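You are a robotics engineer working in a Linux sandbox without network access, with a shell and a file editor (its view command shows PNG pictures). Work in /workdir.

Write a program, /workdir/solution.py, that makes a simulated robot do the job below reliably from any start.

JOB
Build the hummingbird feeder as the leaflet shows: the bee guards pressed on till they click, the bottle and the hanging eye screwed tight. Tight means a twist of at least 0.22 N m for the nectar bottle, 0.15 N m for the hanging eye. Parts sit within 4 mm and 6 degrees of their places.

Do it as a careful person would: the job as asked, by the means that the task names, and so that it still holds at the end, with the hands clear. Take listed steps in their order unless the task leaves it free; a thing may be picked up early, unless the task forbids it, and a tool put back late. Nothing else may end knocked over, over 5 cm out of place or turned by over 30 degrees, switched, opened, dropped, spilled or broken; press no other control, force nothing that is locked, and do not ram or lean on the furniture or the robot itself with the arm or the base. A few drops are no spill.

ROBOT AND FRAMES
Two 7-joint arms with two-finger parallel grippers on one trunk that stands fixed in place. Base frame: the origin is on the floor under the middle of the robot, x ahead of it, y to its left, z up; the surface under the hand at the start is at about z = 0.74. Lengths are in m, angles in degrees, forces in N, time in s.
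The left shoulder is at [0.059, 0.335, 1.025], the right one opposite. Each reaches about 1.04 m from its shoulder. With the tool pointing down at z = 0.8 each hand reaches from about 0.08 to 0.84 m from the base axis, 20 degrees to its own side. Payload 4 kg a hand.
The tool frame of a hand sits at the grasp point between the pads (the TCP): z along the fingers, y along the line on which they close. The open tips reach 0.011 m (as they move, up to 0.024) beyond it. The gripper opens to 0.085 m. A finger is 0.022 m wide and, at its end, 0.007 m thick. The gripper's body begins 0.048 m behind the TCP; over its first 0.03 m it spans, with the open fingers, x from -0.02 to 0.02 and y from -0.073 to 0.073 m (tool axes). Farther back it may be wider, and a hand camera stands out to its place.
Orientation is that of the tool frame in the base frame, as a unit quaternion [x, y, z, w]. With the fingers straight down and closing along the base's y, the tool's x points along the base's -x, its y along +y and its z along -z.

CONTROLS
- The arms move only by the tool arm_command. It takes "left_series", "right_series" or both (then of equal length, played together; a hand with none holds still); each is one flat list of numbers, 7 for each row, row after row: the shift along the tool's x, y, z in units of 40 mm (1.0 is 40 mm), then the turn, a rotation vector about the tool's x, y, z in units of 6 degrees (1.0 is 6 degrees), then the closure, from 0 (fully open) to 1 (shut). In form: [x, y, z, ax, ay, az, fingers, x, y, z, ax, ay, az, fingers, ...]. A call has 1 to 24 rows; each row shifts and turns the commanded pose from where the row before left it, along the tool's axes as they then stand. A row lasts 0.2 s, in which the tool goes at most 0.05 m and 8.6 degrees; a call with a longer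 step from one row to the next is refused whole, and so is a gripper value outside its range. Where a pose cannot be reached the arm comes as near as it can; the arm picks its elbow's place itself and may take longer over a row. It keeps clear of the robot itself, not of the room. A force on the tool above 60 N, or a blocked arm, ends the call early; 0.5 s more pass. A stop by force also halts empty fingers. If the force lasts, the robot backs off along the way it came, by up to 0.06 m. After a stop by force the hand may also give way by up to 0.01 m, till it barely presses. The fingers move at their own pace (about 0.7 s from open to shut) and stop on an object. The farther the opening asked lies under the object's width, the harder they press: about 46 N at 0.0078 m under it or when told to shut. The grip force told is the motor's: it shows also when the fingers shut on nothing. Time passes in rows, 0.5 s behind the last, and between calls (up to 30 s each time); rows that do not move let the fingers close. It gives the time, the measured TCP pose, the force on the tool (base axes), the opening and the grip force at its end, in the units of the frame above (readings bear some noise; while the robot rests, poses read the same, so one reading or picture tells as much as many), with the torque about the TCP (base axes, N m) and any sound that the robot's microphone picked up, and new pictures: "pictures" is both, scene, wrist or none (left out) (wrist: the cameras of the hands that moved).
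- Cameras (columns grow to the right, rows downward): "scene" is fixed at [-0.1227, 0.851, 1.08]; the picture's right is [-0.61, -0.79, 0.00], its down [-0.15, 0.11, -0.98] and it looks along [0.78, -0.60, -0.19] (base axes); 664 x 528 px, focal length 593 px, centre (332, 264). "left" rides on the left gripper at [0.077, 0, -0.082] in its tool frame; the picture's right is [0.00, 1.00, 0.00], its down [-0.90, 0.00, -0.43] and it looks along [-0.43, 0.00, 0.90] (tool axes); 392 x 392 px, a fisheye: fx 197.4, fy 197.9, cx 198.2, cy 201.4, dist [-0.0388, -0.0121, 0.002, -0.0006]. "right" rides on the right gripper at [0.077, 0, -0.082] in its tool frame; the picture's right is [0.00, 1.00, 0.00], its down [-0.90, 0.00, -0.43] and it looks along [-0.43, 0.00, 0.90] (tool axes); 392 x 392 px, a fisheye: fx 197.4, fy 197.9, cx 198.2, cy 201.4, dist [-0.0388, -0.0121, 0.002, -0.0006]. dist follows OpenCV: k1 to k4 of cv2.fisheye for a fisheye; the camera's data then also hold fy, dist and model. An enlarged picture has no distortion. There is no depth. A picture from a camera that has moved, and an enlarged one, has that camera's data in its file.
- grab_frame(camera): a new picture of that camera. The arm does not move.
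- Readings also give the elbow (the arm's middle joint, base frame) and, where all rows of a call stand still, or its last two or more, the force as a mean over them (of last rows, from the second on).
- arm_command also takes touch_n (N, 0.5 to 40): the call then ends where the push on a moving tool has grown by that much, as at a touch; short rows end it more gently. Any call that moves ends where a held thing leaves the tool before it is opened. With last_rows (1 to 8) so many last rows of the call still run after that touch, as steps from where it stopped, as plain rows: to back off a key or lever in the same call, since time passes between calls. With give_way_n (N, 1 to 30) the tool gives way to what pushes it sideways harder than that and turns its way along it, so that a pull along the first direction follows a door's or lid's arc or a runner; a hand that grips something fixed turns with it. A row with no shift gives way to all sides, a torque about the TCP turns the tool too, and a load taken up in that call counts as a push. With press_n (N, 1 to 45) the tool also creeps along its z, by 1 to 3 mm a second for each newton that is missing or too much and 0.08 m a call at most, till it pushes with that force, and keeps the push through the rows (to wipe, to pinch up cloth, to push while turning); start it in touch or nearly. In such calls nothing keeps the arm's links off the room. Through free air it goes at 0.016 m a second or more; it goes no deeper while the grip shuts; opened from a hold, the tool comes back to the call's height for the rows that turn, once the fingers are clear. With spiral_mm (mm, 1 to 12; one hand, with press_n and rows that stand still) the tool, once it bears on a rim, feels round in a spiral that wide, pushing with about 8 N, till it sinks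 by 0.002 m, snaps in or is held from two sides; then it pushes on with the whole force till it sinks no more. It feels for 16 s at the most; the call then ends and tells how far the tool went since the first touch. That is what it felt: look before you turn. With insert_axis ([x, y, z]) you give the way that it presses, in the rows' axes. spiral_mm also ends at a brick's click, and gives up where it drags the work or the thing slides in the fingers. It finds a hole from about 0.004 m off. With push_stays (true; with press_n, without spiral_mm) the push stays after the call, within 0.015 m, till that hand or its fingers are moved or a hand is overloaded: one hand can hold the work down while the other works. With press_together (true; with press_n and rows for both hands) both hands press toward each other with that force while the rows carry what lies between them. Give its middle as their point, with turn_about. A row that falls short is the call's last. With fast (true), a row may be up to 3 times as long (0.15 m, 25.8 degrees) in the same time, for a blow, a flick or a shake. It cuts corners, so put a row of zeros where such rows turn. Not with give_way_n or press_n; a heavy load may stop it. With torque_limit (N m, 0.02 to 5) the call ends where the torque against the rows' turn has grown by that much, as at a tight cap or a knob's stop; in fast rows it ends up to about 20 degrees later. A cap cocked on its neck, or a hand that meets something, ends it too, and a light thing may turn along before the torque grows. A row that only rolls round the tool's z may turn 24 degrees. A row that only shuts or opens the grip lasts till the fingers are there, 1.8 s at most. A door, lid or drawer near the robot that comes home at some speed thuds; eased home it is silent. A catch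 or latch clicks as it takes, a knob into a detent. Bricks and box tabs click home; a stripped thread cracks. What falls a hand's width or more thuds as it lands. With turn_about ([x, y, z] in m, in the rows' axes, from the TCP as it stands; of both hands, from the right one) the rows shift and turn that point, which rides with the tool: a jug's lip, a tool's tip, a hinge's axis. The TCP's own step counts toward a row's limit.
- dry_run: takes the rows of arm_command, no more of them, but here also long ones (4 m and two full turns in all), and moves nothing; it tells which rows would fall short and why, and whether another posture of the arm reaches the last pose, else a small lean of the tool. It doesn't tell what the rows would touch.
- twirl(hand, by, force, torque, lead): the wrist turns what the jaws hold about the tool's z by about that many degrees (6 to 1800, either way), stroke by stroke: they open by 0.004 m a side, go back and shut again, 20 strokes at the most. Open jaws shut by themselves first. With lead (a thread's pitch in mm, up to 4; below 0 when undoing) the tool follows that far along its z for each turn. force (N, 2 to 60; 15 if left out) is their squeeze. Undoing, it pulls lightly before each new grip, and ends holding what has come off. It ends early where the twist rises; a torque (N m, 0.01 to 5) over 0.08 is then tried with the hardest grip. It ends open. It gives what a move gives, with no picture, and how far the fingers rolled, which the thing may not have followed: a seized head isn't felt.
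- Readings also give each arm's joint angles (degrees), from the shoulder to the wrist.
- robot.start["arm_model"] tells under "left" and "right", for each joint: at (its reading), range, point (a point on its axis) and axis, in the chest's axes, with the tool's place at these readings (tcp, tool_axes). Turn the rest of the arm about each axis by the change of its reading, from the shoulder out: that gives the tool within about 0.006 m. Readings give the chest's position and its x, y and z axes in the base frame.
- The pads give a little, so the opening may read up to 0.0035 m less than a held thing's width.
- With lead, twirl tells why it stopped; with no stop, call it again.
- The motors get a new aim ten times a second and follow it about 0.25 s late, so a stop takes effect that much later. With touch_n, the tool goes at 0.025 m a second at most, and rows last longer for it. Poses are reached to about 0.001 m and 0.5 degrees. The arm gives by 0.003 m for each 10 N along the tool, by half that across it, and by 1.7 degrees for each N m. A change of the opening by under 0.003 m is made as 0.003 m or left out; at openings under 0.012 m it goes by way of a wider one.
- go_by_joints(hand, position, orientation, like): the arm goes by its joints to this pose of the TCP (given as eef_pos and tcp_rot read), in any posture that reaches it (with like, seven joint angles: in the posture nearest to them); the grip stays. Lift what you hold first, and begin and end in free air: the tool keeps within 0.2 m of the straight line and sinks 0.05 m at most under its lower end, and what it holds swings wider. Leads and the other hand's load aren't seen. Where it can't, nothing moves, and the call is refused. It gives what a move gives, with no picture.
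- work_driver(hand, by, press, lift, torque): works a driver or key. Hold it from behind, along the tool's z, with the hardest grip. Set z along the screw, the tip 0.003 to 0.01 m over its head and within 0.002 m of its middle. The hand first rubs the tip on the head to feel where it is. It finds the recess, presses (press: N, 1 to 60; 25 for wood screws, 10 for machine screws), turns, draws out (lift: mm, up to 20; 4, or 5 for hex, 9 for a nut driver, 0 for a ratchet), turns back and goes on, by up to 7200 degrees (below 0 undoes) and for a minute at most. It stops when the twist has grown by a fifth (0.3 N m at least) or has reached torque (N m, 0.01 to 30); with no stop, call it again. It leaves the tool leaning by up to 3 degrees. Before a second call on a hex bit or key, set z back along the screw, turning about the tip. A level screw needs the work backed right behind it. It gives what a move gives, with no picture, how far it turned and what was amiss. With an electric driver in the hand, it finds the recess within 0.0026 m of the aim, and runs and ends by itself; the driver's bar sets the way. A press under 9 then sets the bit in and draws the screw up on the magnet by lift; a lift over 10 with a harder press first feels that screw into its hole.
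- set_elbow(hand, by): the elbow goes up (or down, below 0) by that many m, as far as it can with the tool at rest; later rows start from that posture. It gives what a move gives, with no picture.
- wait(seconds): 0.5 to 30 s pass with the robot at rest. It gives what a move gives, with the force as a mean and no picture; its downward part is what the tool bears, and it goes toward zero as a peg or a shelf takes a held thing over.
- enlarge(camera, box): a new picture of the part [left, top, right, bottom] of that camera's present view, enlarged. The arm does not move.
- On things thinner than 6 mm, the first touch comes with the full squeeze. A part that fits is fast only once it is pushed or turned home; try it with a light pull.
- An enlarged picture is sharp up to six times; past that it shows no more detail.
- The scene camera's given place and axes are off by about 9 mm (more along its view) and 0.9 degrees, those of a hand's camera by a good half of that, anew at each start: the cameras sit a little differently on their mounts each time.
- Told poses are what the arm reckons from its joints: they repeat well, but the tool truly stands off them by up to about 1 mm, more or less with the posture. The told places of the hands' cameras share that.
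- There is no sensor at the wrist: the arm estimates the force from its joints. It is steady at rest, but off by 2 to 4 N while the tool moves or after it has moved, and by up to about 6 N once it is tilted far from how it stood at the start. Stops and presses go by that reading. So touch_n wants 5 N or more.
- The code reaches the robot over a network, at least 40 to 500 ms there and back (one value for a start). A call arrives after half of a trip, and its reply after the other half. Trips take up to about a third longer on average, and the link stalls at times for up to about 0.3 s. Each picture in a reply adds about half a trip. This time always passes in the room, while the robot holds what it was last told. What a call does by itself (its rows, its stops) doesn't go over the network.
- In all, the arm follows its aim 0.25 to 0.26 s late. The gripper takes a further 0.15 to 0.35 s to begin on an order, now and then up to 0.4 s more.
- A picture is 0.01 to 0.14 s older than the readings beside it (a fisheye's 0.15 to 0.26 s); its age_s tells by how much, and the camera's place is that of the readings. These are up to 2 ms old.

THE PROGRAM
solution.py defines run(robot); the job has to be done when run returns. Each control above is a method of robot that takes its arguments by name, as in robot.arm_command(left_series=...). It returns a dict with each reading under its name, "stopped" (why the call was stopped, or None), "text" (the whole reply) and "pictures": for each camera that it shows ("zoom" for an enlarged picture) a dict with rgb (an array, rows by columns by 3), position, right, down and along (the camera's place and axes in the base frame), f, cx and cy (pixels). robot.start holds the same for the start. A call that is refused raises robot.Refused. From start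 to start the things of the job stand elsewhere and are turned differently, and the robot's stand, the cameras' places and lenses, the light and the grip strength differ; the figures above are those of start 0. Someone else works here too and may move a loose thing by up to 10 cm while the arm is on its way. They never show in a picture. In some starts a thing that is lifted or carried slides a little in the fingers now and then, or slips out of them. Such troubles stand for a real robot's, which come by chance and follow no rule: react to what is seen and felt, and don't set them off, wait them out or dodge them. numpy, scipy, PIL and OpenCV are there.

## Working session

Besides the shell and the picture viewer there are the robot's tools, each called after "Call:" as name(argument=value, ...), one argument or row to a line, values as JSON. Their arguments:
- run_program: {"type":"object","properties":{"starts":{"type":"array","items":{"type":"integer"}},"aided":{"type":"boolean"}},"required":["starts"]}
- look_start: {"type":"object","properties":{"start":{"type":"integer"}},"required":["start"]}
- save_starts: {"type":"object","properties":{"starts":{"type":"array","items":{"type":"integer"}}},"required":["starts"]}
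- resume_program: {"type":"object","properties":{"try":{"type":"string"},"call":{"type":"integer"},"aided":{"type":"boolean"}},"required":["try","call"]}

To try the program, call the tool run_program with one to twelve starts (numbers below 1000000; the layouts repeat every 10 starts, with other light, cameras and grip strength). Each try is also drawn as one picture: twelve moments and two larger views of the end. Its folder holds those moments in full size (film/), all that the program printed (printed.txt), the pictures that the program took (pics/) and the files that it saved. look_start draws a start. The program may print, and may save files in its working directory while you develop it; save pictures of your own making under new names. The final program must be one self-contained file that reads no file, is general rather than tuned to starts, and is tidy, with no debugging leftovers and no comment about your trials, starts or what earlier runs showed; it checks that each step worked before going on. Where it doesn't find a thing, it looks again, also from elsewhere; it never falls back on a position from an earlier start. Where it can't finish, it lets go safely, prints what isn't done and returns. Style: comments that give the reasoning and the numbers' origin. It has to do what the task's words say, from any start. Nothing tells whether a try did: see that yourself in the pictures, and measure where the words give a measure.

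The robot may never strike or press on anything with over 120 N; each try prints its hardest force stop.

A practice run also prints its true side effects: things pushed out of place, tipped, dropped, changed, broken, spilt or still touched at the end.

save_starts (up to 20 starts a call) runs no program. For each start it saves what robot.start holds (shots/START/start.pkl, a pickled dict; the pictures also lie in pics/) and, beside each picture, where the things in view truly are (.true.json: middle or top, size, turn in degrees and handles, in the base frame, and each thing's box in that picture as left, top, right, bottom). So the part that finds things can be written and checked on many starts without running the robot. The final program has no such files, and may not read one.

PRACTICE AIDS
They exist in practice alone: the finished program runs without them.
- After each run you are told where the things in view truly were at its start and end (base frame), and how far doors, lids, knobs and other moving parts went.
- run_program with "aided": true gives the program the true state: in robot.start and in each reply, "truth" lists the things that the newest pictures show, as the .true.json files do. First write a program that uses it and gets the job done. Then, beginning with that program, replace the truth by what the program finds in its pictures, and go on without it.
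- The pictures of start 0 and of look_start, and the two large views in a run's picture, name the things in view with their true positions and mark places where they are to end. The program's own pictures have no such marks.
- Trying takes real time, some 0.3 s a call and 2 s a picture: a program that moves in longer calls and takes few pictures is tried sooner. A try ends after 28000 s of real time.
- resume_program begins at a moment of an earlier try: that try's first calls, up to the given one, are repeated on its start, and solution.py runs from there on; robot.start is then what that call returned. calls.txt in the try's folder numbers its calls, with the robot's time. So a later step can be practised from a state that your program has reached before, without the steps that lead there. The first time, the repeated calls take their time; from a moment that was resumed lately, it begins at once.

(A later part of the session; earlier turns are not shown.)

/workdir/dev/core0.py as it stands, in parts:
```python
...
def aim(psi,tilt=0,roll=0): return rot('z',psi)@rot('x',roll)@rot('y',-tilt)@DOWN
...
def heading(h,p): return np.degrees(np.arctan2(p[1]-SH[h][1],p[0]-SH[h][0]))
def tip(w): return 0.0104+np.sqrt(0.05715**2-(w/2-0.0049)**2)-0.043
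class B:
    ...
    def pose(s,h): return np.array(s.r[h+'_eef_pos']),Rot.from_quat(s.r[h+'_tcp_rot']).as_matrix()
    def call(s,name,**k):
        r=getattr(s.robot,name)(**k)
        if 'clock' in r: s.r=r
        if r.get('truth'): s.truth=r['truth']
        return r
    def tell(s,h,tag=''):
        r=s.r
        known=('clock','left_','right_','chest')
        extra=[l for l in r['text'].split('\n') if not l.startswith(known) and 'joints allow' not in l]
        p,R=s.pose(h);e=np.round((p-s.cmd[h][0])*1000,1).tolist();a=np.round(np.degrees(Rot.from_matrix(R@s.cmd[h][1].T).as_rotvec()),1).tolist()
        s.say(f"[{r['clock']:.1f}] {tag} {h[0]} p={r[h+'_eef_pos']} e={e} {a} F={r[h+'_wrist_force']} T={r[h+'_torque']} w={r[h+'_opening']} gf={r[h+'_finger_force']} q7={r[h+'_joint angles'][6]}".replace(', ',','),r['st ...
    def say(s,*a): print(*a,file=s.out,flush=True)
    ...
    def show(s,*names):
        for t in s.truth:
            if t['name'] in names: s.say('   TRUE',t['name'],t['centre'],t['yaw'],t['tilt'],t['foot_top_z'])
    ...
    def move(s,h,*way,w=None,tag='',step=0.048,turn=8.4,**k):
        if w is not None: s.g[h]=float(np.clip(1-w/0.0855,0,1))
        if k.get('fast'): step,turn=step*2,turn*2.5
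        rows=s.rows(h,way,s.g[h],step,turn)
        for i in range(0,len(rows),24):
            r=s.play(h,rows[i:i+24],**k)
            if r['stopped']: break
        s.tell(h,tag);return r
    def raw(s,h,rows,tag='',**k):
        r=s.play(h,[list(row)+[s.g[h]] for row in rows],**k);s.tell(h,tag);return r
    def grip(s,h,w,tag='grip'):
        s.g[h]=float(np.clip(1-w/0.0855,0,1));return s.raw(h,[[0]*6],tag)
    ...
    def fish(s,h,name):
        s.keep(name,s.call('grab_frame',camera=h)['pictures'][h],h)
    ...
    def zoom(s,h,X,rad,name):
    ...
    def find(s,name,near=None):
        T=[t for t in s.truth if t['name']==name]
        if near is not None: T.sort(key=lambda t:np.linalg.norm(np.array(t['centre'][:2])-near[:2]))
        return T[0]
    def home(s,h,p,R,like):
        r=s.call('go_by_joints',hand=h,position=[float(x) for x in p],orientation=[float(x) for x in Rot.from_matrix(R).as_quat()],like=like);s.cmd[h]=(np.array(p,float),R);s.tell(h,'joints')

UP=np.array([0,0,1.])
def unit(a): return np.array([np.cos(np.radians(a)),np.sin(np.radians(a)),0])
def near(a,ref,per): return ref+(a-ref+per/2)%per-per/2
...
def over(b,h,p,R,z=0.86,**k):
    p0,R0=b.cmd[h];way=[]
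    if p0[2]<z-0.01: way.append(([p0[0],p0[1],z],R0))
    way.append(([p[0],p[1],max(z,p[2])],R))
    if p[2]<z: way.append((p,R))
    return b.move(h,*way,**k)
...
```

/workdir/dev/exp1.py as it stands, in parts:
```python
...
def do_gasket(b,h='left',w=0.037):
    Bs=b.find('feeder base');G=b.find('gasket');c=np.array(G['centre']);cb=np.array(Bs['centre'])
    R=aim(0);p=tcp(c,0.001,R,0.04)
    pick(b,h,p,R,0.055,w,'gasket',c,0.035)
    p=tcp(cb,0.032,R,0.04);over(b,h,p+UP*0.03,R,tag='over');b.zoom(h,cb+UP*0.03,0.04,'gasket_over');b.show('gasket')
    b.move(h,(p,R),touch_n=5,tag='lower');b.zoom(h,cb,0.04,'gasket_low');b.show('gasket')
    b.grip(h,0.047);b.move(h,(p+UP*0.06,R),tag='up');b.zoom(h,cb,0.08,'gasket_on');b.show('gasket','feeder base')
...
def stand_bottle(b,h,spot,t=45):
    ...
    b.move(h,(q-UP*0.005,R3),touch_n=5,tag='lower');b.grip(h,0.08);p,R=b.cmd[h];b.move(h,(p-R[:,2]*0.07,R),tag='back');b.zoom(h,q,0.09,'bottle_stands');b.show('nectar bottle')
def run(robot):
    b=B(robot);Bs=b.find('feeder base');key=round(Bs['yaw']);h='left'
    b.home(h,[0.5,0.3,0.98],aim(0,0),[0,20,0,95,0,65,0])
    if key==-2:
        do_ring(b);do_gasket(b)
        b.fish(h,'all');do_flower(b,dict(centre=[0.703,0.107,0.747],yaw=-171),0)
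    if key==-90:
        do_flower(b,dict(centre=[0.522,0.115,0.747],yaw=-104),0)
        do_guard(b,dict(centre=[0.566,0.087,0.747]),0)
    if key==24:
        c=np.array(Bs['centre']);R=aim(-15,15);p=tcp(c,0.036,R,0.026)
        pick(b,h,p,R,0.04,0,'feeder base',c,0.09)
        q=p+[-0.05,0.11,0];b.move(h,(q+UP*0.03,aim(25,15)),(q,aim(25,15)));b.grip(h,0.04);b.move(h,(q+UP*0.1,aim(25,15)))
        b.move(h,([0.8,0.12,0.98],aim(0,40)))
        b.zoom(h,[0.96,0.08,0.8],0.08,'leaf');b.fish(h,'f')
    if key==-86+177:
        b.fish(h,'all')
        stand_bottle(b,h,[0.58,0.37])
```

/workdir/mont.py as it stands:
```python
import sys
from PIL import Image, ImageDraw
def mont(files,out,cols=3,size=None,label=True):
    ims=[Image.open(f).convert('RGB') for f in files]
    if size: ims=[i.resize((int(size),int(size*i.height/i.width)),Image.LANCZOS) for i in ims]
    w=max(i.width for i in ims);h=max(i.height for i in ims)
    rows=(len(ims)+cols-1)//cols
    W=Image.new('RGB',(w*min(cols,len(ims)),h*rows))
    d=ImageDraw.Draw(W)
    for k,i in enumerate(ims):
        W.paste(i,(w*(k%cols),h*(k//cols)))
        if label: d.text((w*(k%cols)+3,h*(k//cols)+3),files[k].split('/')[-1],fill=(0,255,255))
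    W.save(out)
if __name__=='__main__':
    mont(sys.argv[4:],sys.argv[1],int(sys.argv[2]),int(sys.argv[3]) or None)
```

```bash
cd /workdir; for d in $(ls -d runs/* | tail -4); do echo == $d; cut -c1-260 $d/log.txt | grep -v 'TRUE feeder flower\|TRUE bee'; done
```

```text
== runs/005_start0
[8.3] joints l p=[0.5007,0.2999,0.9802] e=[0.7,-0.1,0.2] [0.0,0.1,-0.1] F=[-0.6,-0.5,0.2] T=[0.05,-0.3,0.0] w=0.0852 gf=0.0 q7=-4.0  
[12.0] hover nectar bottle l p=[0.579,0.2041,0.8523] e=[-0.4,-0.4,-0.2] [-0.3,0.0,-0.1] F=[-1.4,0.2,0.3] T=[0.0,-0.03,0.27] w=0.0804 gf=0.0 q7=104.1  
[13.8] down l p=[0.5801,0.2041,0.7729] e=[0.7,-0.4,0.4] [-0.3,0.0,-0.1] F=[-2.5,-0.9,0.0] T=[0.17,-0.29,0.35] w=0.0804 gf=0.1 q7=108.4  
[15.8] grip l p=[0.5799,0.2042,0.773] e=[0.5,-0.3,0.5] [-0.2,-0.0,-0.0] F=[-2.5,-0.8,-0.2] T=[0.14,-0.31,0.4] w=0.0579 gf=27.0 q7=108.3  
   TRUE nectar bottle [0.58, 0.196, 0.769] 2.0 90 [0.74, 0.798]
[17.3] lift l p=[0.5793,0.2042,0.8023] e=[-0.1,-0.3,-0.2] [-0.3,0.0,-0.1] F=[-2.6,-1.1,-2.8] T=[-0.06,-0.15,0.27] w=0.0579 gf=26.3 q7=107.9  
   TRUE nectar bottle [0.58, 0.196, 0.799] 7.0 90 [0.769, 0.828]
[22.6] upright l p=[0.5769,0.3681,0.8412] e=[-0.2,0.1,0.2] [0.0,0.1,0.0] F=[0.6,0.6,0.8] T=[-0.03,-0.02,-0.04] w=0.0579 gf=26.9 q7=26.6  
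   TRUE nectar bottle [0.58, 0.37, 0.832] -146.0 1 [0.76, 0.905]
[25.4] lower l p=[0.5776,0.3682,0.8208] e=[0.0,0.0,0.0] [0.0,0.0,0.0] F=[0.9,1.1,1.6] T=[-0.11,0.0,0.12] w=0.0579 gf=26.3 q7=22.4 stopped in row 1 (left hand): the force on the tool changed by as much as was asked; the commanded pose now lies on the row's line
[26.6] grip l p=[0.5776,0.3682,0.8208] e=[0.0,0.0,0.0] [-0.1,0.1,0.1] F=[1.4,1.0,0.7] T=[-0.08,-0.03,0.12] w=0.0801 gf=0.1 q7=22.4  
[27.7] back l p=[0.5358,0.3403,0.871] e=[-0.7,-0.3,0.7] [-0.1,-0.0,-0.0] F=[2.4,-0.3,2.6] T=[0.0,0.23,0.01] w=0.0801 gf=0.1 q7=28.8  
   TRUE nectar bottle [0.581, 0.371, 0.812] -146.0 0 [0.74, 0.885]
== runs/005_start1
[8.6] joints l p=[0.5003,0.2999,0.9799] e=[0.3,-0.1,-0.1] [0.1,0.1,-0.2] F=[0.0,0.7,-1.3] T=[-0.1,-0.15,-0.11] w=0.0851 gf=0.1 q7=-3.5  
[11.2] hover perch ring l p=[0.5972,0.4589,0.8172] e=[0.4,0.2,-0.3] [0.1,0.1,0.0] F=[0.8,1.1,-1.7] T=[-0.22,0.17,0.0] w=0.022 gf=0.1 q7=72.2  
[13.2] down l p=[0.5967,0.4587,0.767] e=[-0.1,-0.0,-0.5] [0.0,0.0,0.0] F=[0.6,1.4,0.1] T=[-0.2,0.27,-0.16] w=0.022 gf=0.1 q7=71.4  
[14.9] grip l p=[0.5966,0.459,0.7673] e=[-0.2,0.3,-0.2] [0.0,0.0,0.1] F=[0.4,1.6,0.3] T=[-0.22,0.23,-0.14] w=0.0076 gf=41.1 q7=71.3  
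   TRUE perch ring [0.687, 0.497, 0.747] 41.0 0 [0.74, 0.754]
[16.7] lift l p=[0.5963,0.4587,0.7974] e=[-0.5,-0.0,-0.1] [-0.1,0.1,0.0] F=[0.1,0.6,-1.4] T=[0.04,-0.04,-0.25] w=0.0076 gf=41.1 q7=71.8  
   TRUE perch ring [0.687, 0.497, 0.777] 41.0 0 [0.77, 0.784]
[21.7] over base l p=[0.5662,0.1595,0.8323] e=[0.5,-0.3,-0.2] [-0.1,0.1,-0.1] F=[0.3,1.5,-1.1] T=[-0.11,-0.02,-0.18] w=0.0076 gf=40.5 q7=15.7  
   TRUE perch ring [0.627, 0.236, 0.812] 70.0 0 [0.804, 0.819]
[25.9] lower l p=[0.5664,0.1606,0.7749] e=[0.0,0.0,0.0] [0.0,0.0,0.0] F=[2.1,0.9,-0.2] T=[-0.16,0.39,-0.16] w=0.0076 gf=40.6 q7=15.1 stopped in row 2 (left hand): the force on the tool changed by as much as was asked; the commanded pose now lies on the row's l
   TRUE feeder base [0.626, 0.237, 0.767] -2.0 0 [0.74, 0.794]
   TRUE perch ring [0.627, 0.237, 0.756] 70.0 1 [0.747, 0.764]
[28.8] grip l p=[0.5658,0.1596,0.775] e=[-0.6,-1.0,0.1] [0.0,0.0,0.0] F=[2.8,1.9,-0.6] T=[-0.28,0.46,-0.18] w=0.0203 gf=0.1 q7=15.0  
[30.1] up l p=[0.5647,0.1592,0.8525] e=[-1.0,-0.6,-0.0] [0.1,-0.0,-0.0] F=[0.4,1.5,-1.3] T=[0.0,-0.06,-0.23] w=0.0203 gf=0.0 q7=15.5  
   TRUE feeder base [0.626, 0.237, 0.767] -2.0 0 [0.74, 0.794]
   TRUE perch ring [0.627, 0.237, 0.755] 70.0 0 [0.748, 0.762]
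[32.7] hover gasket l p=[0.5895,0.1168,0.8136] e=[-0.5,-1.2,0.1] [-0.0,0.1,0.2] F=[0.7,0.9,-0.2] T=[-0.12,0.11,-0.25] w=0.0553 gf=0.0 q7=-19.4  
[34.8] down l p=[0.5904,0.1178,0.7687] e=[0.4,-0.2,5.2] [0.3,-0.1,0.1] F=[-0.8,2.7,9.4] T=[0.09,0.23,0.0] w=0.056 gf=3.0 q7=-19.5  
[36.2] grip l p=[0.5926,0.1179,0.771] e=[2.6,-0.1,7.5] [0.3,-0.3,0.2] F=[0.4,3.3,11.3] T=[0.26,0.03,-0.1] w=0.0383 gf=2.8 q7=-19.6  
   TRUE gasket [0.589, 0.111, 0.743] -76.0 0 [0.74, 0.746]
[38.1] lift l p=[0.5892,0.1168,0.7928] e=[-0.8,-1.2,-0.7] [0.0,0.2,0.1] F=[2.2,2.0,-1.5] T=[-0.26,0.41,-0.13] w=0.0373 gf=0.0 q7=-19.4  
[40.1] over l p=[0.6259,0.2369,0.8249] e=[-0.1,-0.1,0.4] [-0.1,0.2,0.2] F=[0.7,1.9,0.1] T=[-0.25,0.09,-0.08] w=0.0373 gf=0.1 q7=-7.2  
   TRUE gasket [0.587, 0.109, 0.743] -73.0 0 [0.74, 0.746]
[42.7] lower l p=[0.6252,0.2362,0.7937] e=[-0.8,-0.8,-0.8] [0.0,0.3,0.1] F=[0.3,-0.2,1.5] T=[0.15,0.14,0.06] w=0.0373 gf=0.1 q7=-7.2  
   TRUE gasket [0.587, 0.109, 0.743] -73.0 0 [0.74, 0.746]
[44.8] grip l p=[0.6256,0.2363,0.7943] e=[-0.4,-0.7,-0.2] [0.0,0.2,0.2] F=[0.4,-0.2,1.5] T=[0.14,0.15,0.06] w=0.0472 gf=0.1 q7=-7.2  
[46.0] up l p=[0.6248,0.2365,0.8545] e=[-1.2,-0.5,-0.0] [0.0,0.2,0.2] F=[0.3,1.8,-1.6] T=[-0.16,0.19,-0.09] w=0.0472 gf=0.1 q7=-7.5  
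   TRUE feeder base [0.626, 0.236, 0.767] -1.0 0 [0.74, 0.794]
   TRUE gasket [0.587, 0.109, 0.743] -73.0 0 [0.74, 0.746]
[49.2] hover feeder flower l p=[0.7018,0.1059,0.8184] e=[-1.2,-1.1,-0.3] [-0.1,0.2,-0.2] F=[0.2,1.3,-0.9] T=[-0.06,0.08,-0.06] w=0.0439 gf=0.1 q7=-25.6  
[51.2] down l p=[0.703,0.1063,0.7685] e=[0.0,-0.7,-0.2] [-0.2,0.2,-0.2] F=[-0.2,1.2,-0.1] T=[-0.25,0.08,0.01] w=0.0439 gf=0.2 q7=-25.3  
[53.0] grip l p=[0.7027,0.1065,0.7682] e=[-0.3,-0.5,-0.5] [-0.2,0.2,-0.1] F=[-0.5,0.8,-0.1] T=[-0.16,0.03,0.03] w=0.0304 gf=18.8 q7=-25.3  
[54.9] lift l p=[0.7024,0.1064,0.7994] e=[-0.6,-0.6,0.7] [-0.2,0.2,-0.1] F=[-0.6,1.8,-0.6] T=[-0.11,-0.18,-0.05] w=0.0304 gf=18.9 q7=-25.5  
[57.7] over l p=[0.6692,0.2217,0.8306] e=[-0.3,-0.3,-0.1] [-0.2,0.2,-0.1] F=[1.2,2.5,-0.2] T=[-0.18,0.08,-0.12] w=0.0304 gf=18.8 q7=-15.9  
post [0.66949385 0.22102386 0.794     ] {'name': 'feeder flower', 'centre': [0.67, 0.221, 0.809], 'size': [0.032, 0.03, 0.014], 'yaw': -171.0, 'tilt': 0, 'foot_top_z': [0.802, 0.816]}
[60.4] lower l p=[0.6691,0.2213,0.7984] e=[-0.4,-0.7,-0.3] [-0.2,0.2,-0.1] F=[-0.5,0.2,0.8] T=[0.22,-0.09,-0.14] w=0.0304 gf=18.7 q7=-15.8  
{'name': 'feeder flower', 'centre': [0.669, 0.221, 0.777], 'size': [0.032, 0.03, 0.014], 'yaw': -171.0, 'tilt': 0, 'foot_top_z': [0.77, 0.784]}
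[62.9] grip l p=[0.6691,0.2214,0.7985] e=[-0.4,-0.6,-0.2] [-0.2,0.2,-0.1] F=[-0.5,0.4,0.3] T=[0.2,-0.08,-0.14] w=0.0376 gf=0.1 q7=-15.8  
[64.2] up l p=[0.6692,0.2214,0.8484] e=[-0.3,-0.6,-0.3] [-0.2,0.2,-0.1] F=[0.4,1.0,-0.2] T=[0.08,0.17,-0.23] w=0.0376 gf=0.0 q7=-16.1  
{'name': 'feeder flower', 'centre': [0.67, 0.221, 0.777], 'size': [0.032, 0.03, 0.014], 'yaw': -171.0, 'tilt': 0, 'foot_top_z': [0.77, 0.784]}
   TRUE feeder base [0.626, 0.236, 0.767] -1.0 0 [0.74, 0.794]
== runs/005_start7
[8.6] joints l p=[0.5002,0.3,0.9801] e=[0.2,0.0,0.1] [0.1,0.1,0.1] F=[-1.6,-2.3,-1.3] T=[0.25,-0.22,-0.16] w=0.0851 gf=0.0 q7=-4.2  
[11.1] hover feeder base l p=[0.743,0.1431,0.8516] e=[-0.0,-0.5,-0.4] [0.1,-0.1,0.2] F=[-2.5,-2.3,0.4] T=[0.48,-0.31,0.08] w=0.0403 gf=0.1 q7=-2.6  
[13.3] down l p=[0.7426,0.1434,0.8014] e=[-0.4,-0.2,-0.6] [0.1,-0.1,0.2] F=[-0.4,-1.5,0.2] T=[0.27,-0.05,0.12] w=0.0403 gf=0.0 q7=-2.8  
[14.9] grip l p=[0.7424,0.1433,0.802] e=[-0.6,-0.3,-0.0] [0.0,0.0,-0.3] F=[-0.1,-2.2,2.2] T=[0.43,0.07,0.1] w=0.0256 gf=41.1 q7=-2.3  
   TRUE feeder base [0.749, 0.142, 0.767] 24.0 0 [0.74, 0.794]
[17.0] lift l p=[0.7427,0.1438,0.8328] e=[-0.3,0.2,0.8] [0.2,0.1,-0.3] F=[0.0,0.5,-1.4] T=[-0.07,0.2,-0.02] w=0.0256 gf=41.0 q7=-2.1  
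[19.0]  l p=[0.6939,0.2528,0.8068] e=[0.9,-0.8,4.8] [0.9,-0.1,0.0] F=[-0.4,-2.0,5.7] T=[0.54,-0.19,0.23] w=0.0259 gf=40.6 q7=-35.8  
[21.0] grip l p=[0.6937,0.2527,0.8067] e=[0.7,-0.9,4.7] [1.0,-0.1,0.1] F=[-1.2,-1.1,-1.5] T=[0.11,-0.41,0.22] w=0.04 gf=0.1 q7=-35.9  
[22.7]  l p=[0.6926,0.2542,0.9025] e=[-0.4,0.6,0.5] [-0.1,-0.1,0.0] F=[-1.3,-1.0,0.2] T=[0.15,-0.2,0.21] w=0.04 gf=0.1 q7=-34.0  
[24.8]  l p=[0.8002,0.1192,0.9807] e=[0.2,-0.8,0.7] [-0.2,0.1,-0.1] F=[-0.6,-1.9,0.3] T=[0.19,-0.08,0.24] w=0.04 gf=0.0 q7=-27.3  
== runs/005_start9
[8.3] joints l p=[0.5004,0.3002,0.9803] e=[0.4,0.2,0.3] [-0.2,-0.1,-0.2] F=[-0.1,-2.4,-0.1] T=[0.53,0.25,-0.17] w=0.0852 gf=0.1 q7=-4.0  
[10.6] hover feeder flower l p=[0.5214,0.1149,0.8185] e=[-0.6,-0.1,-0.2] [-0.0,0.1,-0.3] F=[-0.4,-1.3,1.1] T=[0.18,0.19,-0.21] w=0.0452 gf=0.0 q7=-30.1  
[12.6] down l p=[0.5215,0.1154,0.7681] e=[-0.5,0.4,-0.6] [-0.0,0.1,-0.3] F=[0.8,-1.1,0.4] T=[0.26,0.25,-0.16] w=0.0452 gf=0.1 q7=-30.1  
[14.2] grip l p=[0.5218,0.1154,0.7687] e=[-0.2,0.4,0.0] [0.0,0.0,0.1] F=[0.5,-1.4,-0.1] T=[0.31,0.2,-0.2] w=0.0304 gf=20.3 q7=-30.4  
[16.0] lift l p=[0.5223,0.1152,0.7991] e=[0.3,0.2,0.4] [0.0,0.0,0.1] F=[-1.0,-0.3,-1.0] T=[0.17,0.18,-0.19] w=0.0304 gf=20.1 q7=-30.3  
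[18.9] over l p=[0.6753,0.1565,0.8308] e=[0.5,0.2,0.1] [0.0,0.0,0.1] F=[1.6,0.0,0.4] T=[0.18,0.38,-0.3] w=0.0304 gf=19.9 q7=-20.3  
post [0.67578522 0.1562514  0.794     ] {'name': 'feeder flower', 'centre': [0.676, 0.156, 0.809], 'size': [0.032, 0.03, 0.014], 'yaw': -103.0, 'tilt': 0, 'foot_top_z': [0.802, 0.816]}
[21.5] lower l p=[0.675,0.1563,0.799] e=[0.2,0.0,0.3] [0.0,0.0,0.1] F=[0.1,0.1,1.8] T=[0.1,0.08,-0.17] w=0.0304 gf=19.8 q7=-20.3  
{'name': 'feeder flower', 'centre': [0.676, 0.156, 0.777], 'size': [0.032, 0.03, 0.014], 'yaw': -103.0, 'tilt': 0, 'foot_top_z': [0.77, 0.784]}
[23.7] grip l p=[0.675,0.1563,0.7989] e=[0.2,0.0,0.2] [-0.0,0.1,0.1] F=[0.1,0.2,1.7] T=[0.1,0.08,-0.17] w=0.0376 gf=0.1 q7=-20.3  
[24.9] up l p=[0.6745,0.1564,0.849] e=[-0.3,0.1,0.3] [0.0,0.0,0.1] F=[-0.2,-0.2,-0.6] T=[0.04,0.39,-0.27] w=0.0376 gf=0.1 q7=-20.3  
{'name': 'feeder flower', 'centre': [0.676, 0.156, 0.777], 'size': [0.032, 0.03, 0.014], 'yaw': -104.0, 'tilt': 0, 'foot_top_z': [0.77, 0.784]}
   TRUE feeder base [0.69, 0.2, 0.767] -90.0 0 [0.74, 0.794]
[27.4] hover bee guard l p=[0.5653,0.0867,0.8172] e=[-0.7,-0.3,-0.3] [0.1,-0.2,0.2] F=[0.5,-1.4,0.5] T=[0.27,0.45,-0.15] w=0.0293 gf=0.1 q7=-27.3  
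[29.4] down l p=[0.5651,0.0867,0.7676] e=[-0.9,-0.3,0.1] [0.1,-0.1,0.2] F=[-0.1,-1.0,-0.5] T=[0.17,0.22,-0.15] w=0.0296 gf=0.2 q7=-27.3  
[31.1] grip l p=[0.565,0.0869,0.7673] e=[-1.0,-0.1,-0.2] [0.1,-0.1,0.2] F=[0.0,-0.9,0.1] T=[0.21,0.21,-0.12] w=0.0152 gf=41.4 q7=-27.3  
[32.8] lift l p=[0.5657,0.0867,0.7972] e=[-0.3,-0.3,-0.3] [0.1,-0.1,0.2] F=[-1.0,-0.9,-1.4] T=[0.34,0.24,-0.23] w=0.0152 gf=41.5 q7=-27.2  
[35.1] over l p=[0.6755,0.1564,0.8317] e=[-0.3,0.1,0.2] [0.0,0.0,0.0] F=[-0.6,-0.3,1.1] T=[0.2,0.11,-0.2] w=0.0152 gf=41.9 q7=-16.5  
post [0.67578522 0.1562514  0.794     ] {'name': 'bee guard', 'centre': [0.676, 0.156, 0.812], 'size': [0.016, 0.016, 0.015], 'yaw': -175.0, 'tilt': 0, 'foot_top_z': [0.805, 0.82]}
[37.8] lower l p=[0.6756,0.1561,0.8191] e=[0.0,0.0,0.0] [0.0,0.0,0.0] F=[0.0,-1.0,0.8] T=[0.2,0.42,-0.18] w=0.0152 gf=42.1 q7=-16.5 stopped in row 7 (left hand): the force on the tool changed by as much as was asked; the commanded pose now lies on the row's li
{'name': 'bee guard', 'centre': [0.677, 0.156, 0.8], 'size': [0.016, 0.016, 0.015], 'yaw': -175.0, 'tilt': 1, 'foot_top_z': [0.792, 0.807]}
[39.5] push l p=[0.6759,0.1559,0.8196] e=[0.3,-0.2,2.5] [0.0,-0.1,0.0] F=[-0.9,-0.4,3.8] T=[0.16,0.44,-0.16] w=0.0152 gf=42.0 q7=-16.5  
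[40.5] push l p=[0.6759,0.1559,0.8195] e=[0.3,-0.2,4.4] [0.0,-0.1,0.0] F=[-2.3,0.1,6.4] T=[0.18,0.47,-0.16] w=0.0152 gf=42.0 q7=-16.5  
[41.6] push l p=[0.6757,0.156,0.8192] e=[0.1,-0.1,6.1] [0.0,-0.2,0.0] F=[-2.2,-0.2,8.0] T=[0.19,0.42,-0.16] w=0.0152 gf=41.6 q7=-16.5  
[42.6] push l p=[0.6754,0.1559,0.812] e=[-0.2,-0.2,0.9] [0.0,-0.2,0.0] F=[0.2,-0.1,2.6] T=[0.07,0.39,-0.12] w=0.0152 gf=41.5 q7=-16.5  ['heard: snap']
[43.6] push l p=[0.6754,0.1559,0.8119] e=[-0.2,-0.2,2.8] [0.0,-0.2,0.0] F=[-1.0,0.3,5.0] T=[0.07,0.42,-0.11] w=0.0152 gf=41.9 q7=-16.5  
[44.6] push l p=[0.6754,0.1559,0.8119] e=[-0.2,-0.2,4.8] [0.0,-0.2,0.0] F=[-2.1,0.6,7.8] T=[0.09,0.46,-0.11] w=0.0152 gf=41.6 q7=-16.5  
[45.7] push l p=[0.6755,0.1558,0.8119] e=[-0.1,-0.3,6.8] [0.0,-0.2,0.0] F=[-3.3,1.1,11.0] T=[0.09,0.5,-0.11] w=0.0152 gf=41.8 q7=-16.5  
[46.7] push l p=[0.6756,0.1558,0.8119] e=[0.0,-0.3,8.8] [0.0,-0.2,0.1] F=[-4.3,1.5,13.1] T=[0.08,0.52,-0.1] w=0.0152 gf=41.4 q7=-16.5  
[47.7] push l p=[0.6758,0.1557,0.8119] e=[0.2,-0.4,10.8] [0.0,-0.2,0.1] F=[-5.5,1.8,16.0] T=[0.1,0.55,-0.1] w=0.0152 gf=41.8 q7=-16.5  
{'name': 'bee guard', 'centre': [0.677, 0.156, 0.792], 'size': [0.016, 0.016, 0.015], 'yaw': -175.0, 'tilt': 1, 'foot_top_z': [0.785, 0.8]}
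[49.2] relax l p=[0.676,0.1558,0.8119] e=[0.2,0.1,0.0] [-0.0,0.0,0.1] F=[0.2,0.0,2.3] T=[0.05,0.38,-0.11] w=0.0152 gf=41.5 q7=-16.5  
[50.6] grip l p=[0.676,0.1558,0.8118] e=[0.2,0.1,-0.1] [-0.0,0.0,0.1] F=[-0.2,0.1,1.5] T=[0.06,0.43,-0.12] w=0.0252 gf=0.2 q7=-16.5  
[51.9] up l p=[0.6759,0.1559,0.8621] e=[0.1,-0.4,0.6] [-0.0,-0.1,0.1] F=[0.2,0.6,-1.5] T=[0.16,0.35,-0.35] w=0.0252 gf=0.1 q7=-16.4  
{'name': 'bee guard', 'centre': [0.677, 0.156, 0.792], 'size': [0.016, 0.016, 0.015], 'yaw': -175.0, 'tilt': 0, 'foot_top_z': [0.785, 0.8]}
   TRUE feeder base [0.691, 0.199, 0.767] -90.0 0 [0.74, 0.794]
```

```bash
cd /workdir && python3 mont.py pics/a.png 6 330 runs/005_start1/0*.png; python3 mont.py pics/b.png 6 330 runs/005_start9/0*.png runs/005_start0/0*.png runs/005_start7/0*.png
```

```text
(no output)
```

View /workdir/pics/a.png

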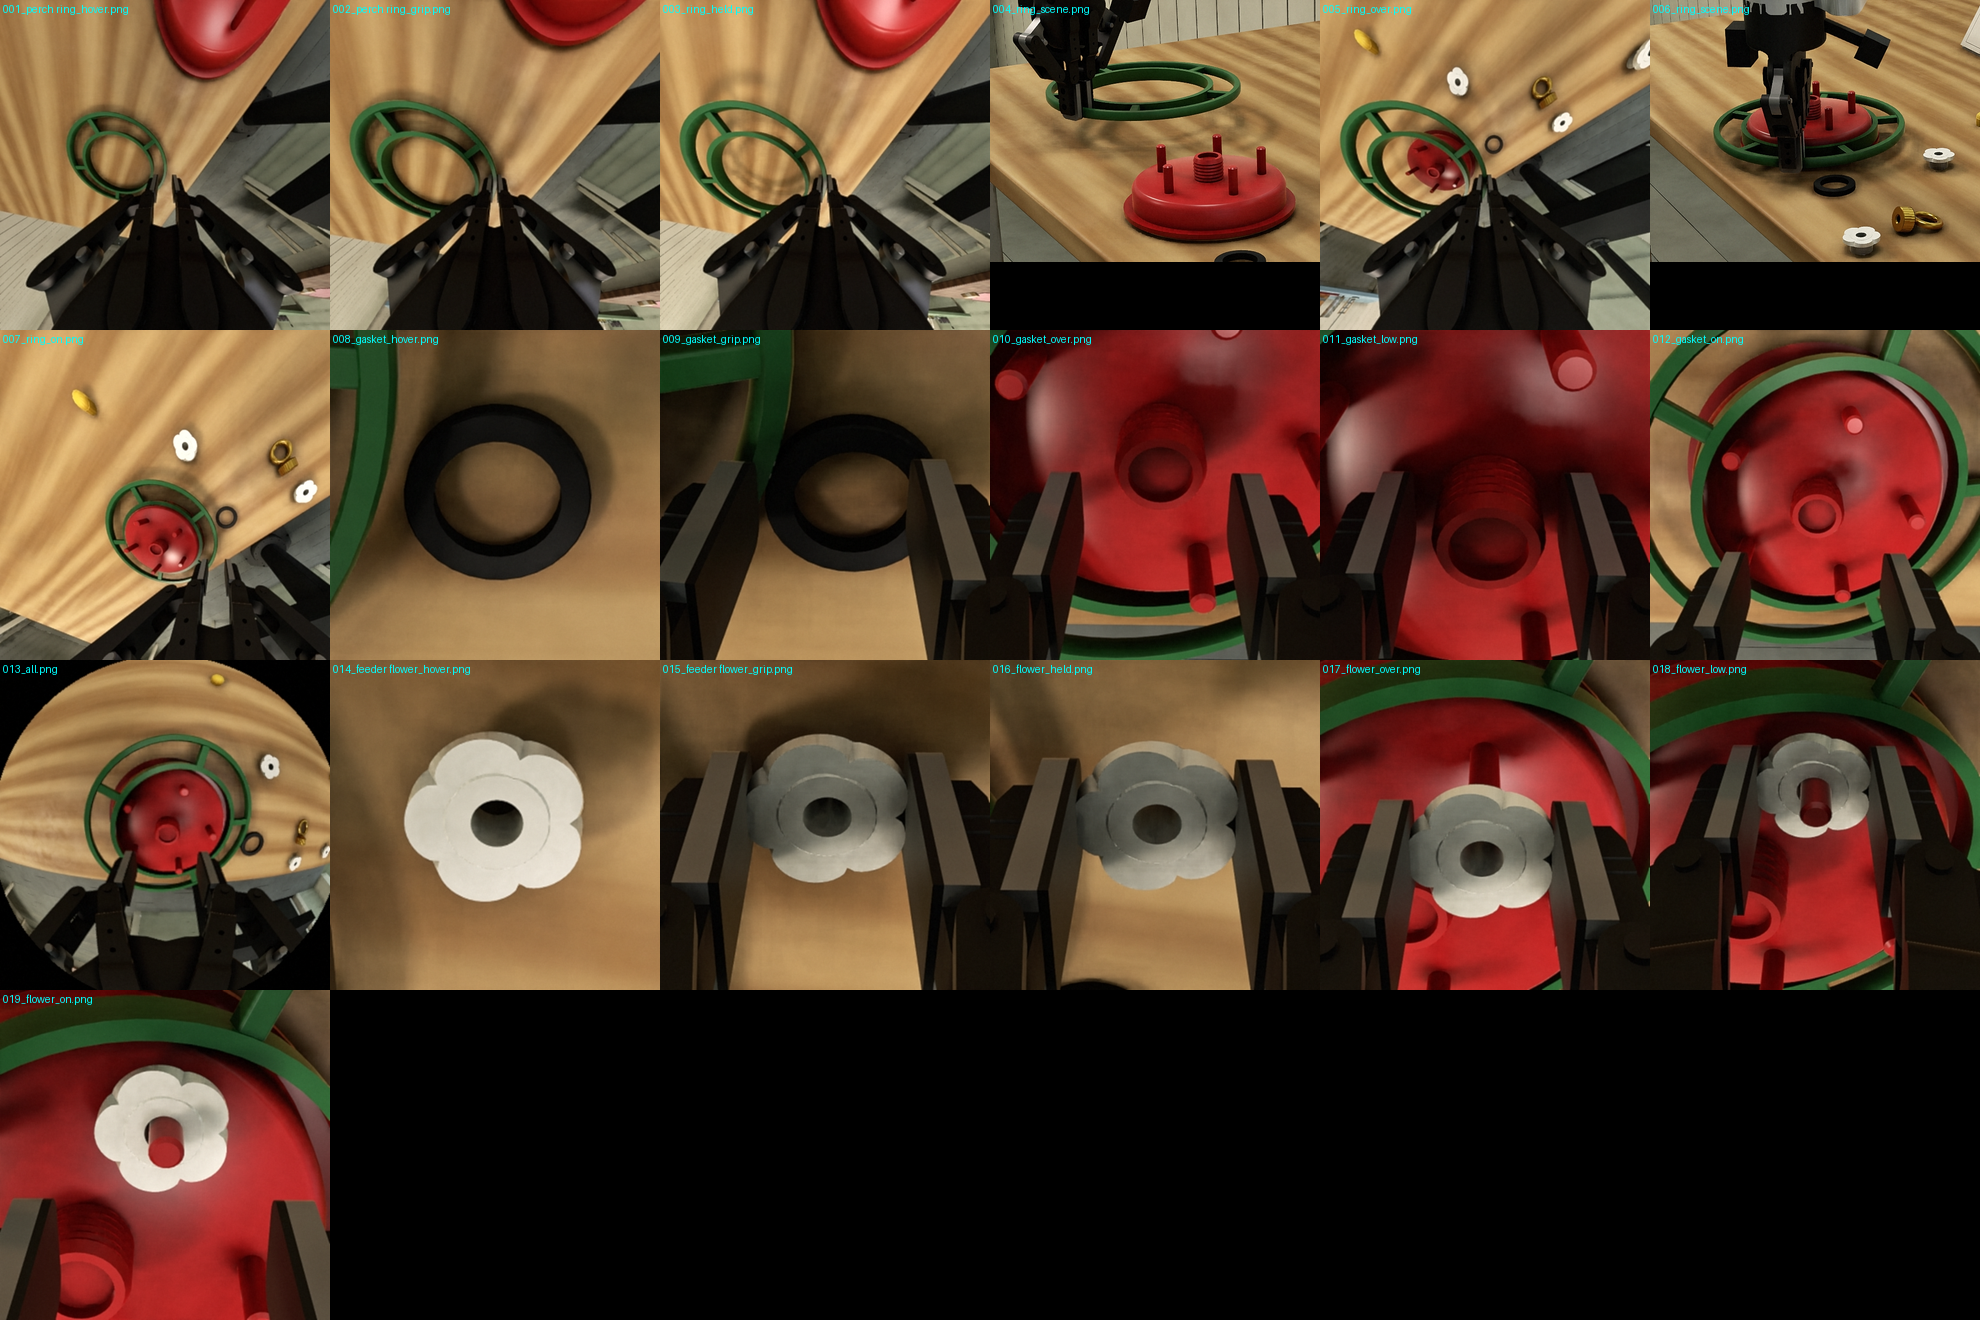

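View /workdir/pics/b.png

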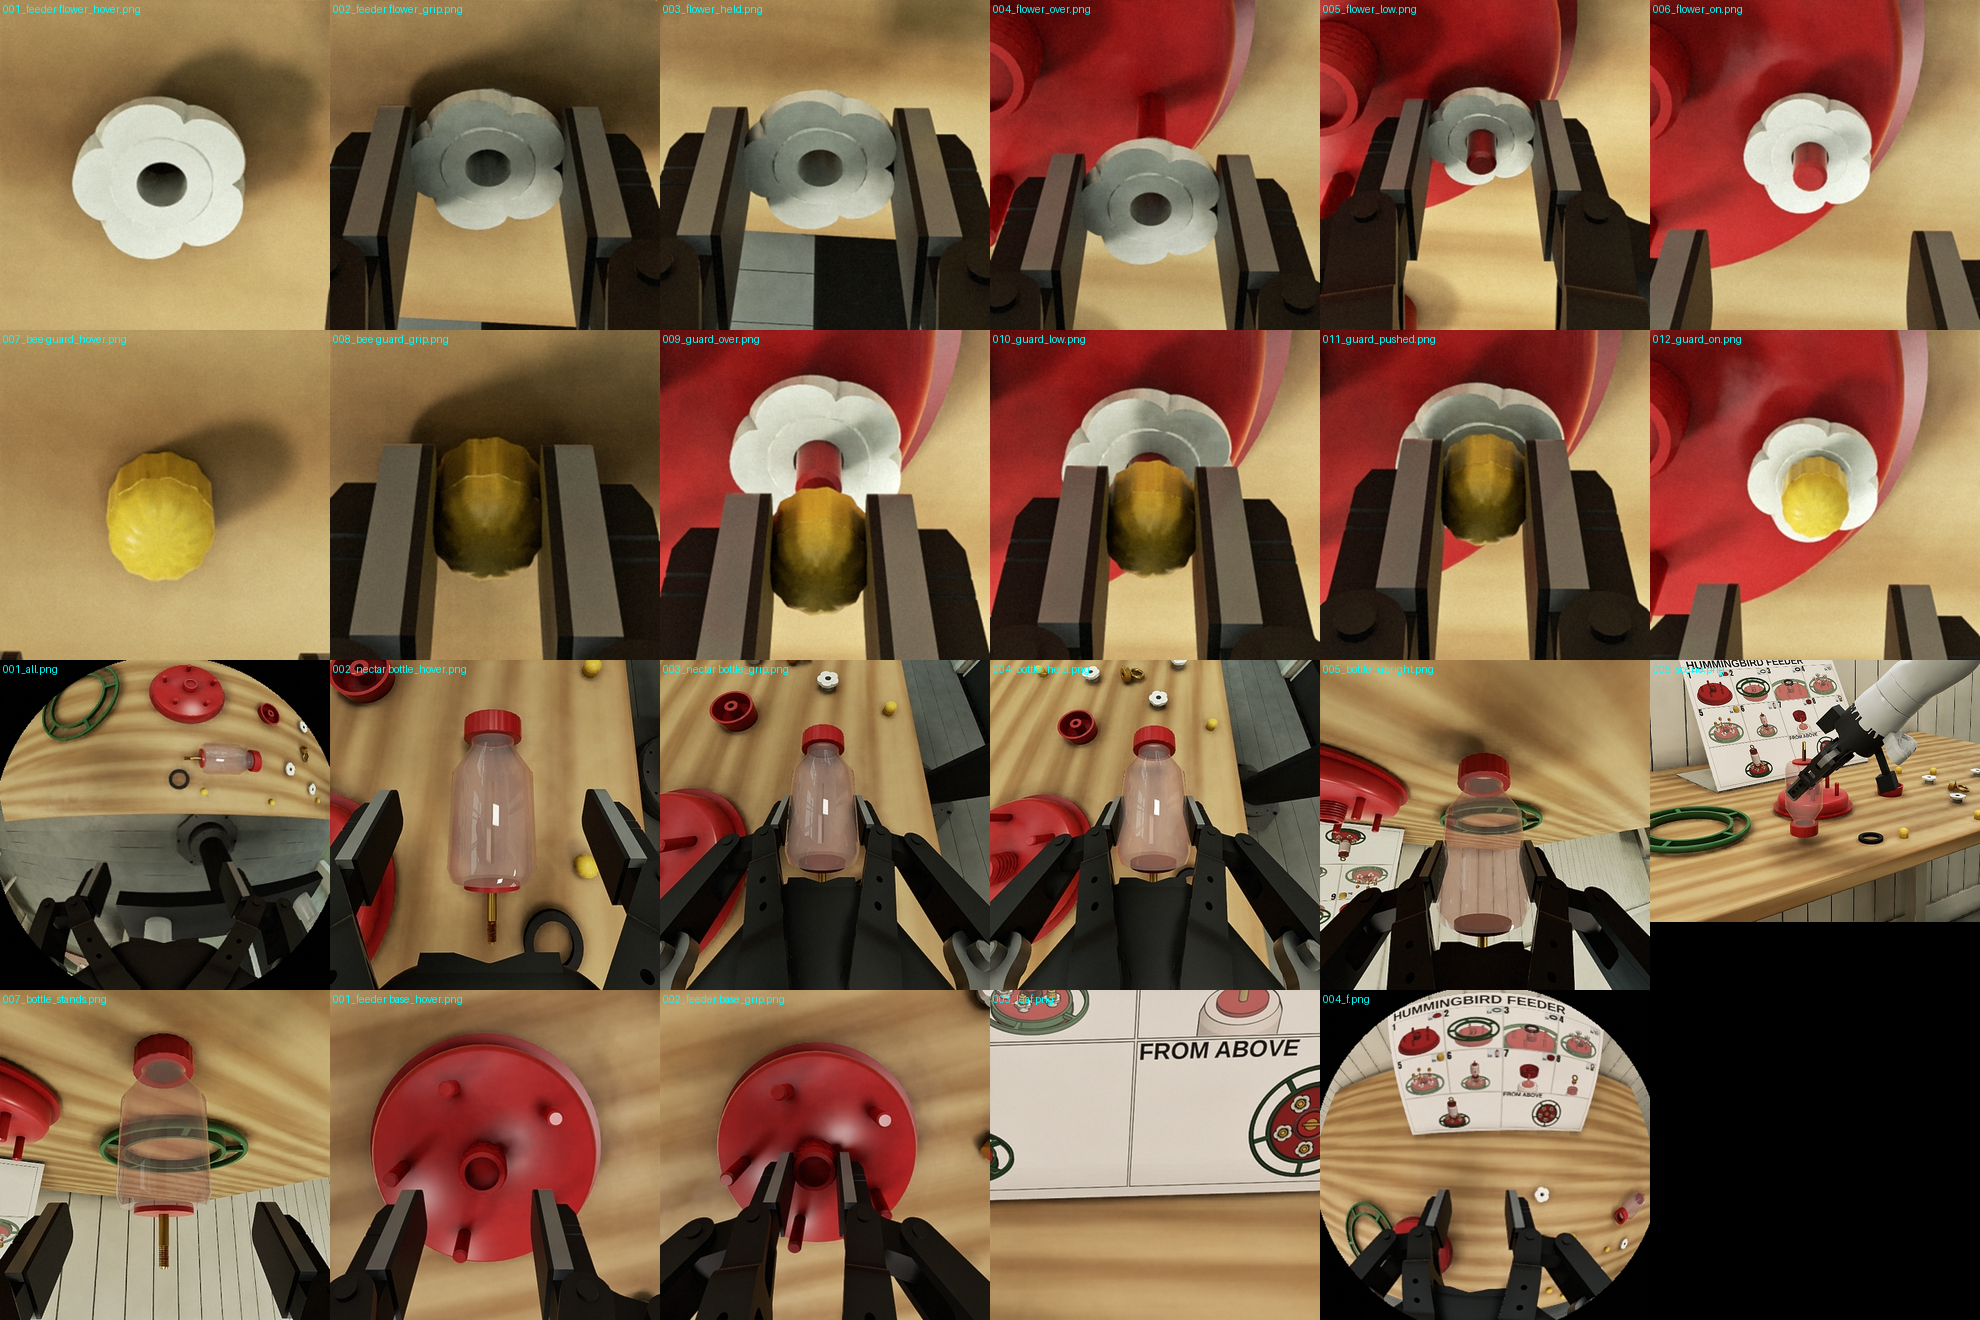

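```bash
cd /workdir && python3 - <<'EOF'
s=open('dev/exp1.py').read()
open('dev/explib.py','w').write(s[:s.index('def run(robot)')])
EOF
cat > dev/exp2.py <<'EOF'
def meanT(b,h,n=3):
    T=[];F=[]
    for i in range(n):
        r=b.call('wait',seconds=0.5);T.append(r[h+'_torque']);F.append(r[h+'_mean force'])
    b.say('   T',[t[2] for t in T],np.round(np.mean(F,0),1))
def bottle_on(b,h,psi=0):
    b.fish(h,'all');T=b.find('nectar bottle');c=np.array(T['centre']);cb=np.array(b.find('feeder base')['centre'])
    R=aim(psi);p=np.array([c[0],c[1],0.74+0.103])
    over(b,h,p+UP*0.07,R,z=0.92,w=0.078,tag='hover');b.zoom(h,c+UP*0.03,0.06,'bottle_top')
    b.move(h,(p,R),step=0.02,tag='down');b.grip(h,0.0);b.zoom(h,c,0.07,'bottle_grip');b.show('nectar bottle')
    d=(np.array(b.find('nectar bottle')['centre'])-c)*[1,1,0]
    q=np.array([cb[0],cb[1],0.74+0.103+0.05])-d
    over(b,h,q+UP*0.008,R,z=0.92,tag='over');b.zoom(h,cb+UP*0.05,0.06,'bottle_over');b.show('nectar bottle','feeder base')
    b.move(h,(q-UP*0.02,R),touch_n=5,step=0.003,tag='lower');b.zoom('scene',cb+UP*0.05,0.08,'scene');b.show('nectar bottle','feeder base')
def stand_eye(b,h,spot,t=57):
    b.fish(h,'all');E=b.find('hanging eye');c=np.array(E['centre']);a=unit(E['yaw']-90);psi=near(E['yaw']+90,heading(h,c),360)
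    ax=a*np.cos(np.radians(15))-UP*np.sin(np.radians(15));rc=c+ax*0.006;foot=c-ax*0.0225
    over(b,h,[c[0],c[1],0.82],aim(psi,10),z=0.9,w=0.05,tag='look');b.zoom(h,c,0.035,'eye_look')
    R=aim(psi,t);p=rc+UP*0.004-R[:,2]*(tip(0.033)-0.005)
    b.move(h,(p+UP*0.03,R),tag='hover');b.zoom(h,c,0.035,'eye_hover')
    b.move(h,(p,R),step=0.01,tag='down');b.grip(h,0);b.zoom(h,c,0.035,'eye_grip');b.show('hanging eye');b.zoom('scene',p,0.12,'scene')
    psi2=heading(h,spot)+150*np.sign(psi-heading(h,c));R3=aim(psi2,t-105);M=R3@R.T
    q=np.array([spot[0],spot[1],0.74])+M@(p-foot)
    b.move(h,(p+UP*0.16,R),((p+q)/2+UP*0.14,aim((psi+psi2)/2,t-52)),(q+UP*0.1,R3),(q+UP*0.01,R3),tag='upright');b.zoom(h,[spot[0],spot[1],0.77],0.035,'eye_upright');b.show('hanging eye');b.zoom('scene',q,0.12,'scene')
    b.move(h,(q-UP*0.005,R3),touch_n=5,step=0.003,tag='lower');b.show('hanging eye');b.grip(h,0.05);p,R=b.cmd[h];b.move(h,(p-R[:,2]*0.05,R),(p-R[:,2]*0.05+UP*0.05,R),tag='back');b.zoom(h,[spot[0],spot[1],0.76],0.035,'eye_stands');b.show('hanging eye')
def run(robot):
    b=B(robot);h='left';var={593.4:0,697.3:1}.get(b.scene['f'],2);b.say('var',var,b.scene['f'])
    b.home(h,[0.5,0.3,0.98],aim(0,0),[0,20,0,95,0,65,0])
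    if var==2:
        b.fish(h,'all');stand_eye(b,h,[0.56,0.38]);return
    b.fish(h,'all');stand_bottle(b,h,[0.58,0.37])
    b.move(h,([0.52,0.27,0.95],aim(90,0)),([0.52,0.2,0.9],aim(0,0)))
    b.fish(h,'all');do_gasket(b,w=0.037 if var==0 else 0.034)
    b.move(h,([0.62,0.3,0.95],aim(0,0)))
    bottle_on(b,h,psi=0 if var==0 else 120)
    if var==0:
        for i in range(3):
            r=b.call('twirl',hand=h,by=1080,force=30,torque=0.3,lead=3);b.cmd[h]=b.pose(h);b.tell(h,'twirl');b.zoom('scene',b.find('feeder base')['centre']+UP*0.05,0.08,'scene');b.show('nectar bottle','feeder base')
            if r['stopped']: break
    else:
        for i in range(7):
            meanT(b,h,2)
            r=b.raw(h,[[0,0,0,0,0,4]]*10,'screw',press_n=10,torque_limit=0.3);meanT(b,h,2)
            b.zoom('scene',b.find('feeder base')['centre']+UP*0.05,0.08,'scene');b.show('nectar bottle','feeder base')
            if r['stopped']: break
            b.grip(h,0.068);b.raw(h,[[0,0,0,0,0,-4]]*10,'back');b.grip(h,0)
EOF
cat dev/core0.py dev/explib.py dev/exp2.py > solution.py
```

```text
(no output)
```

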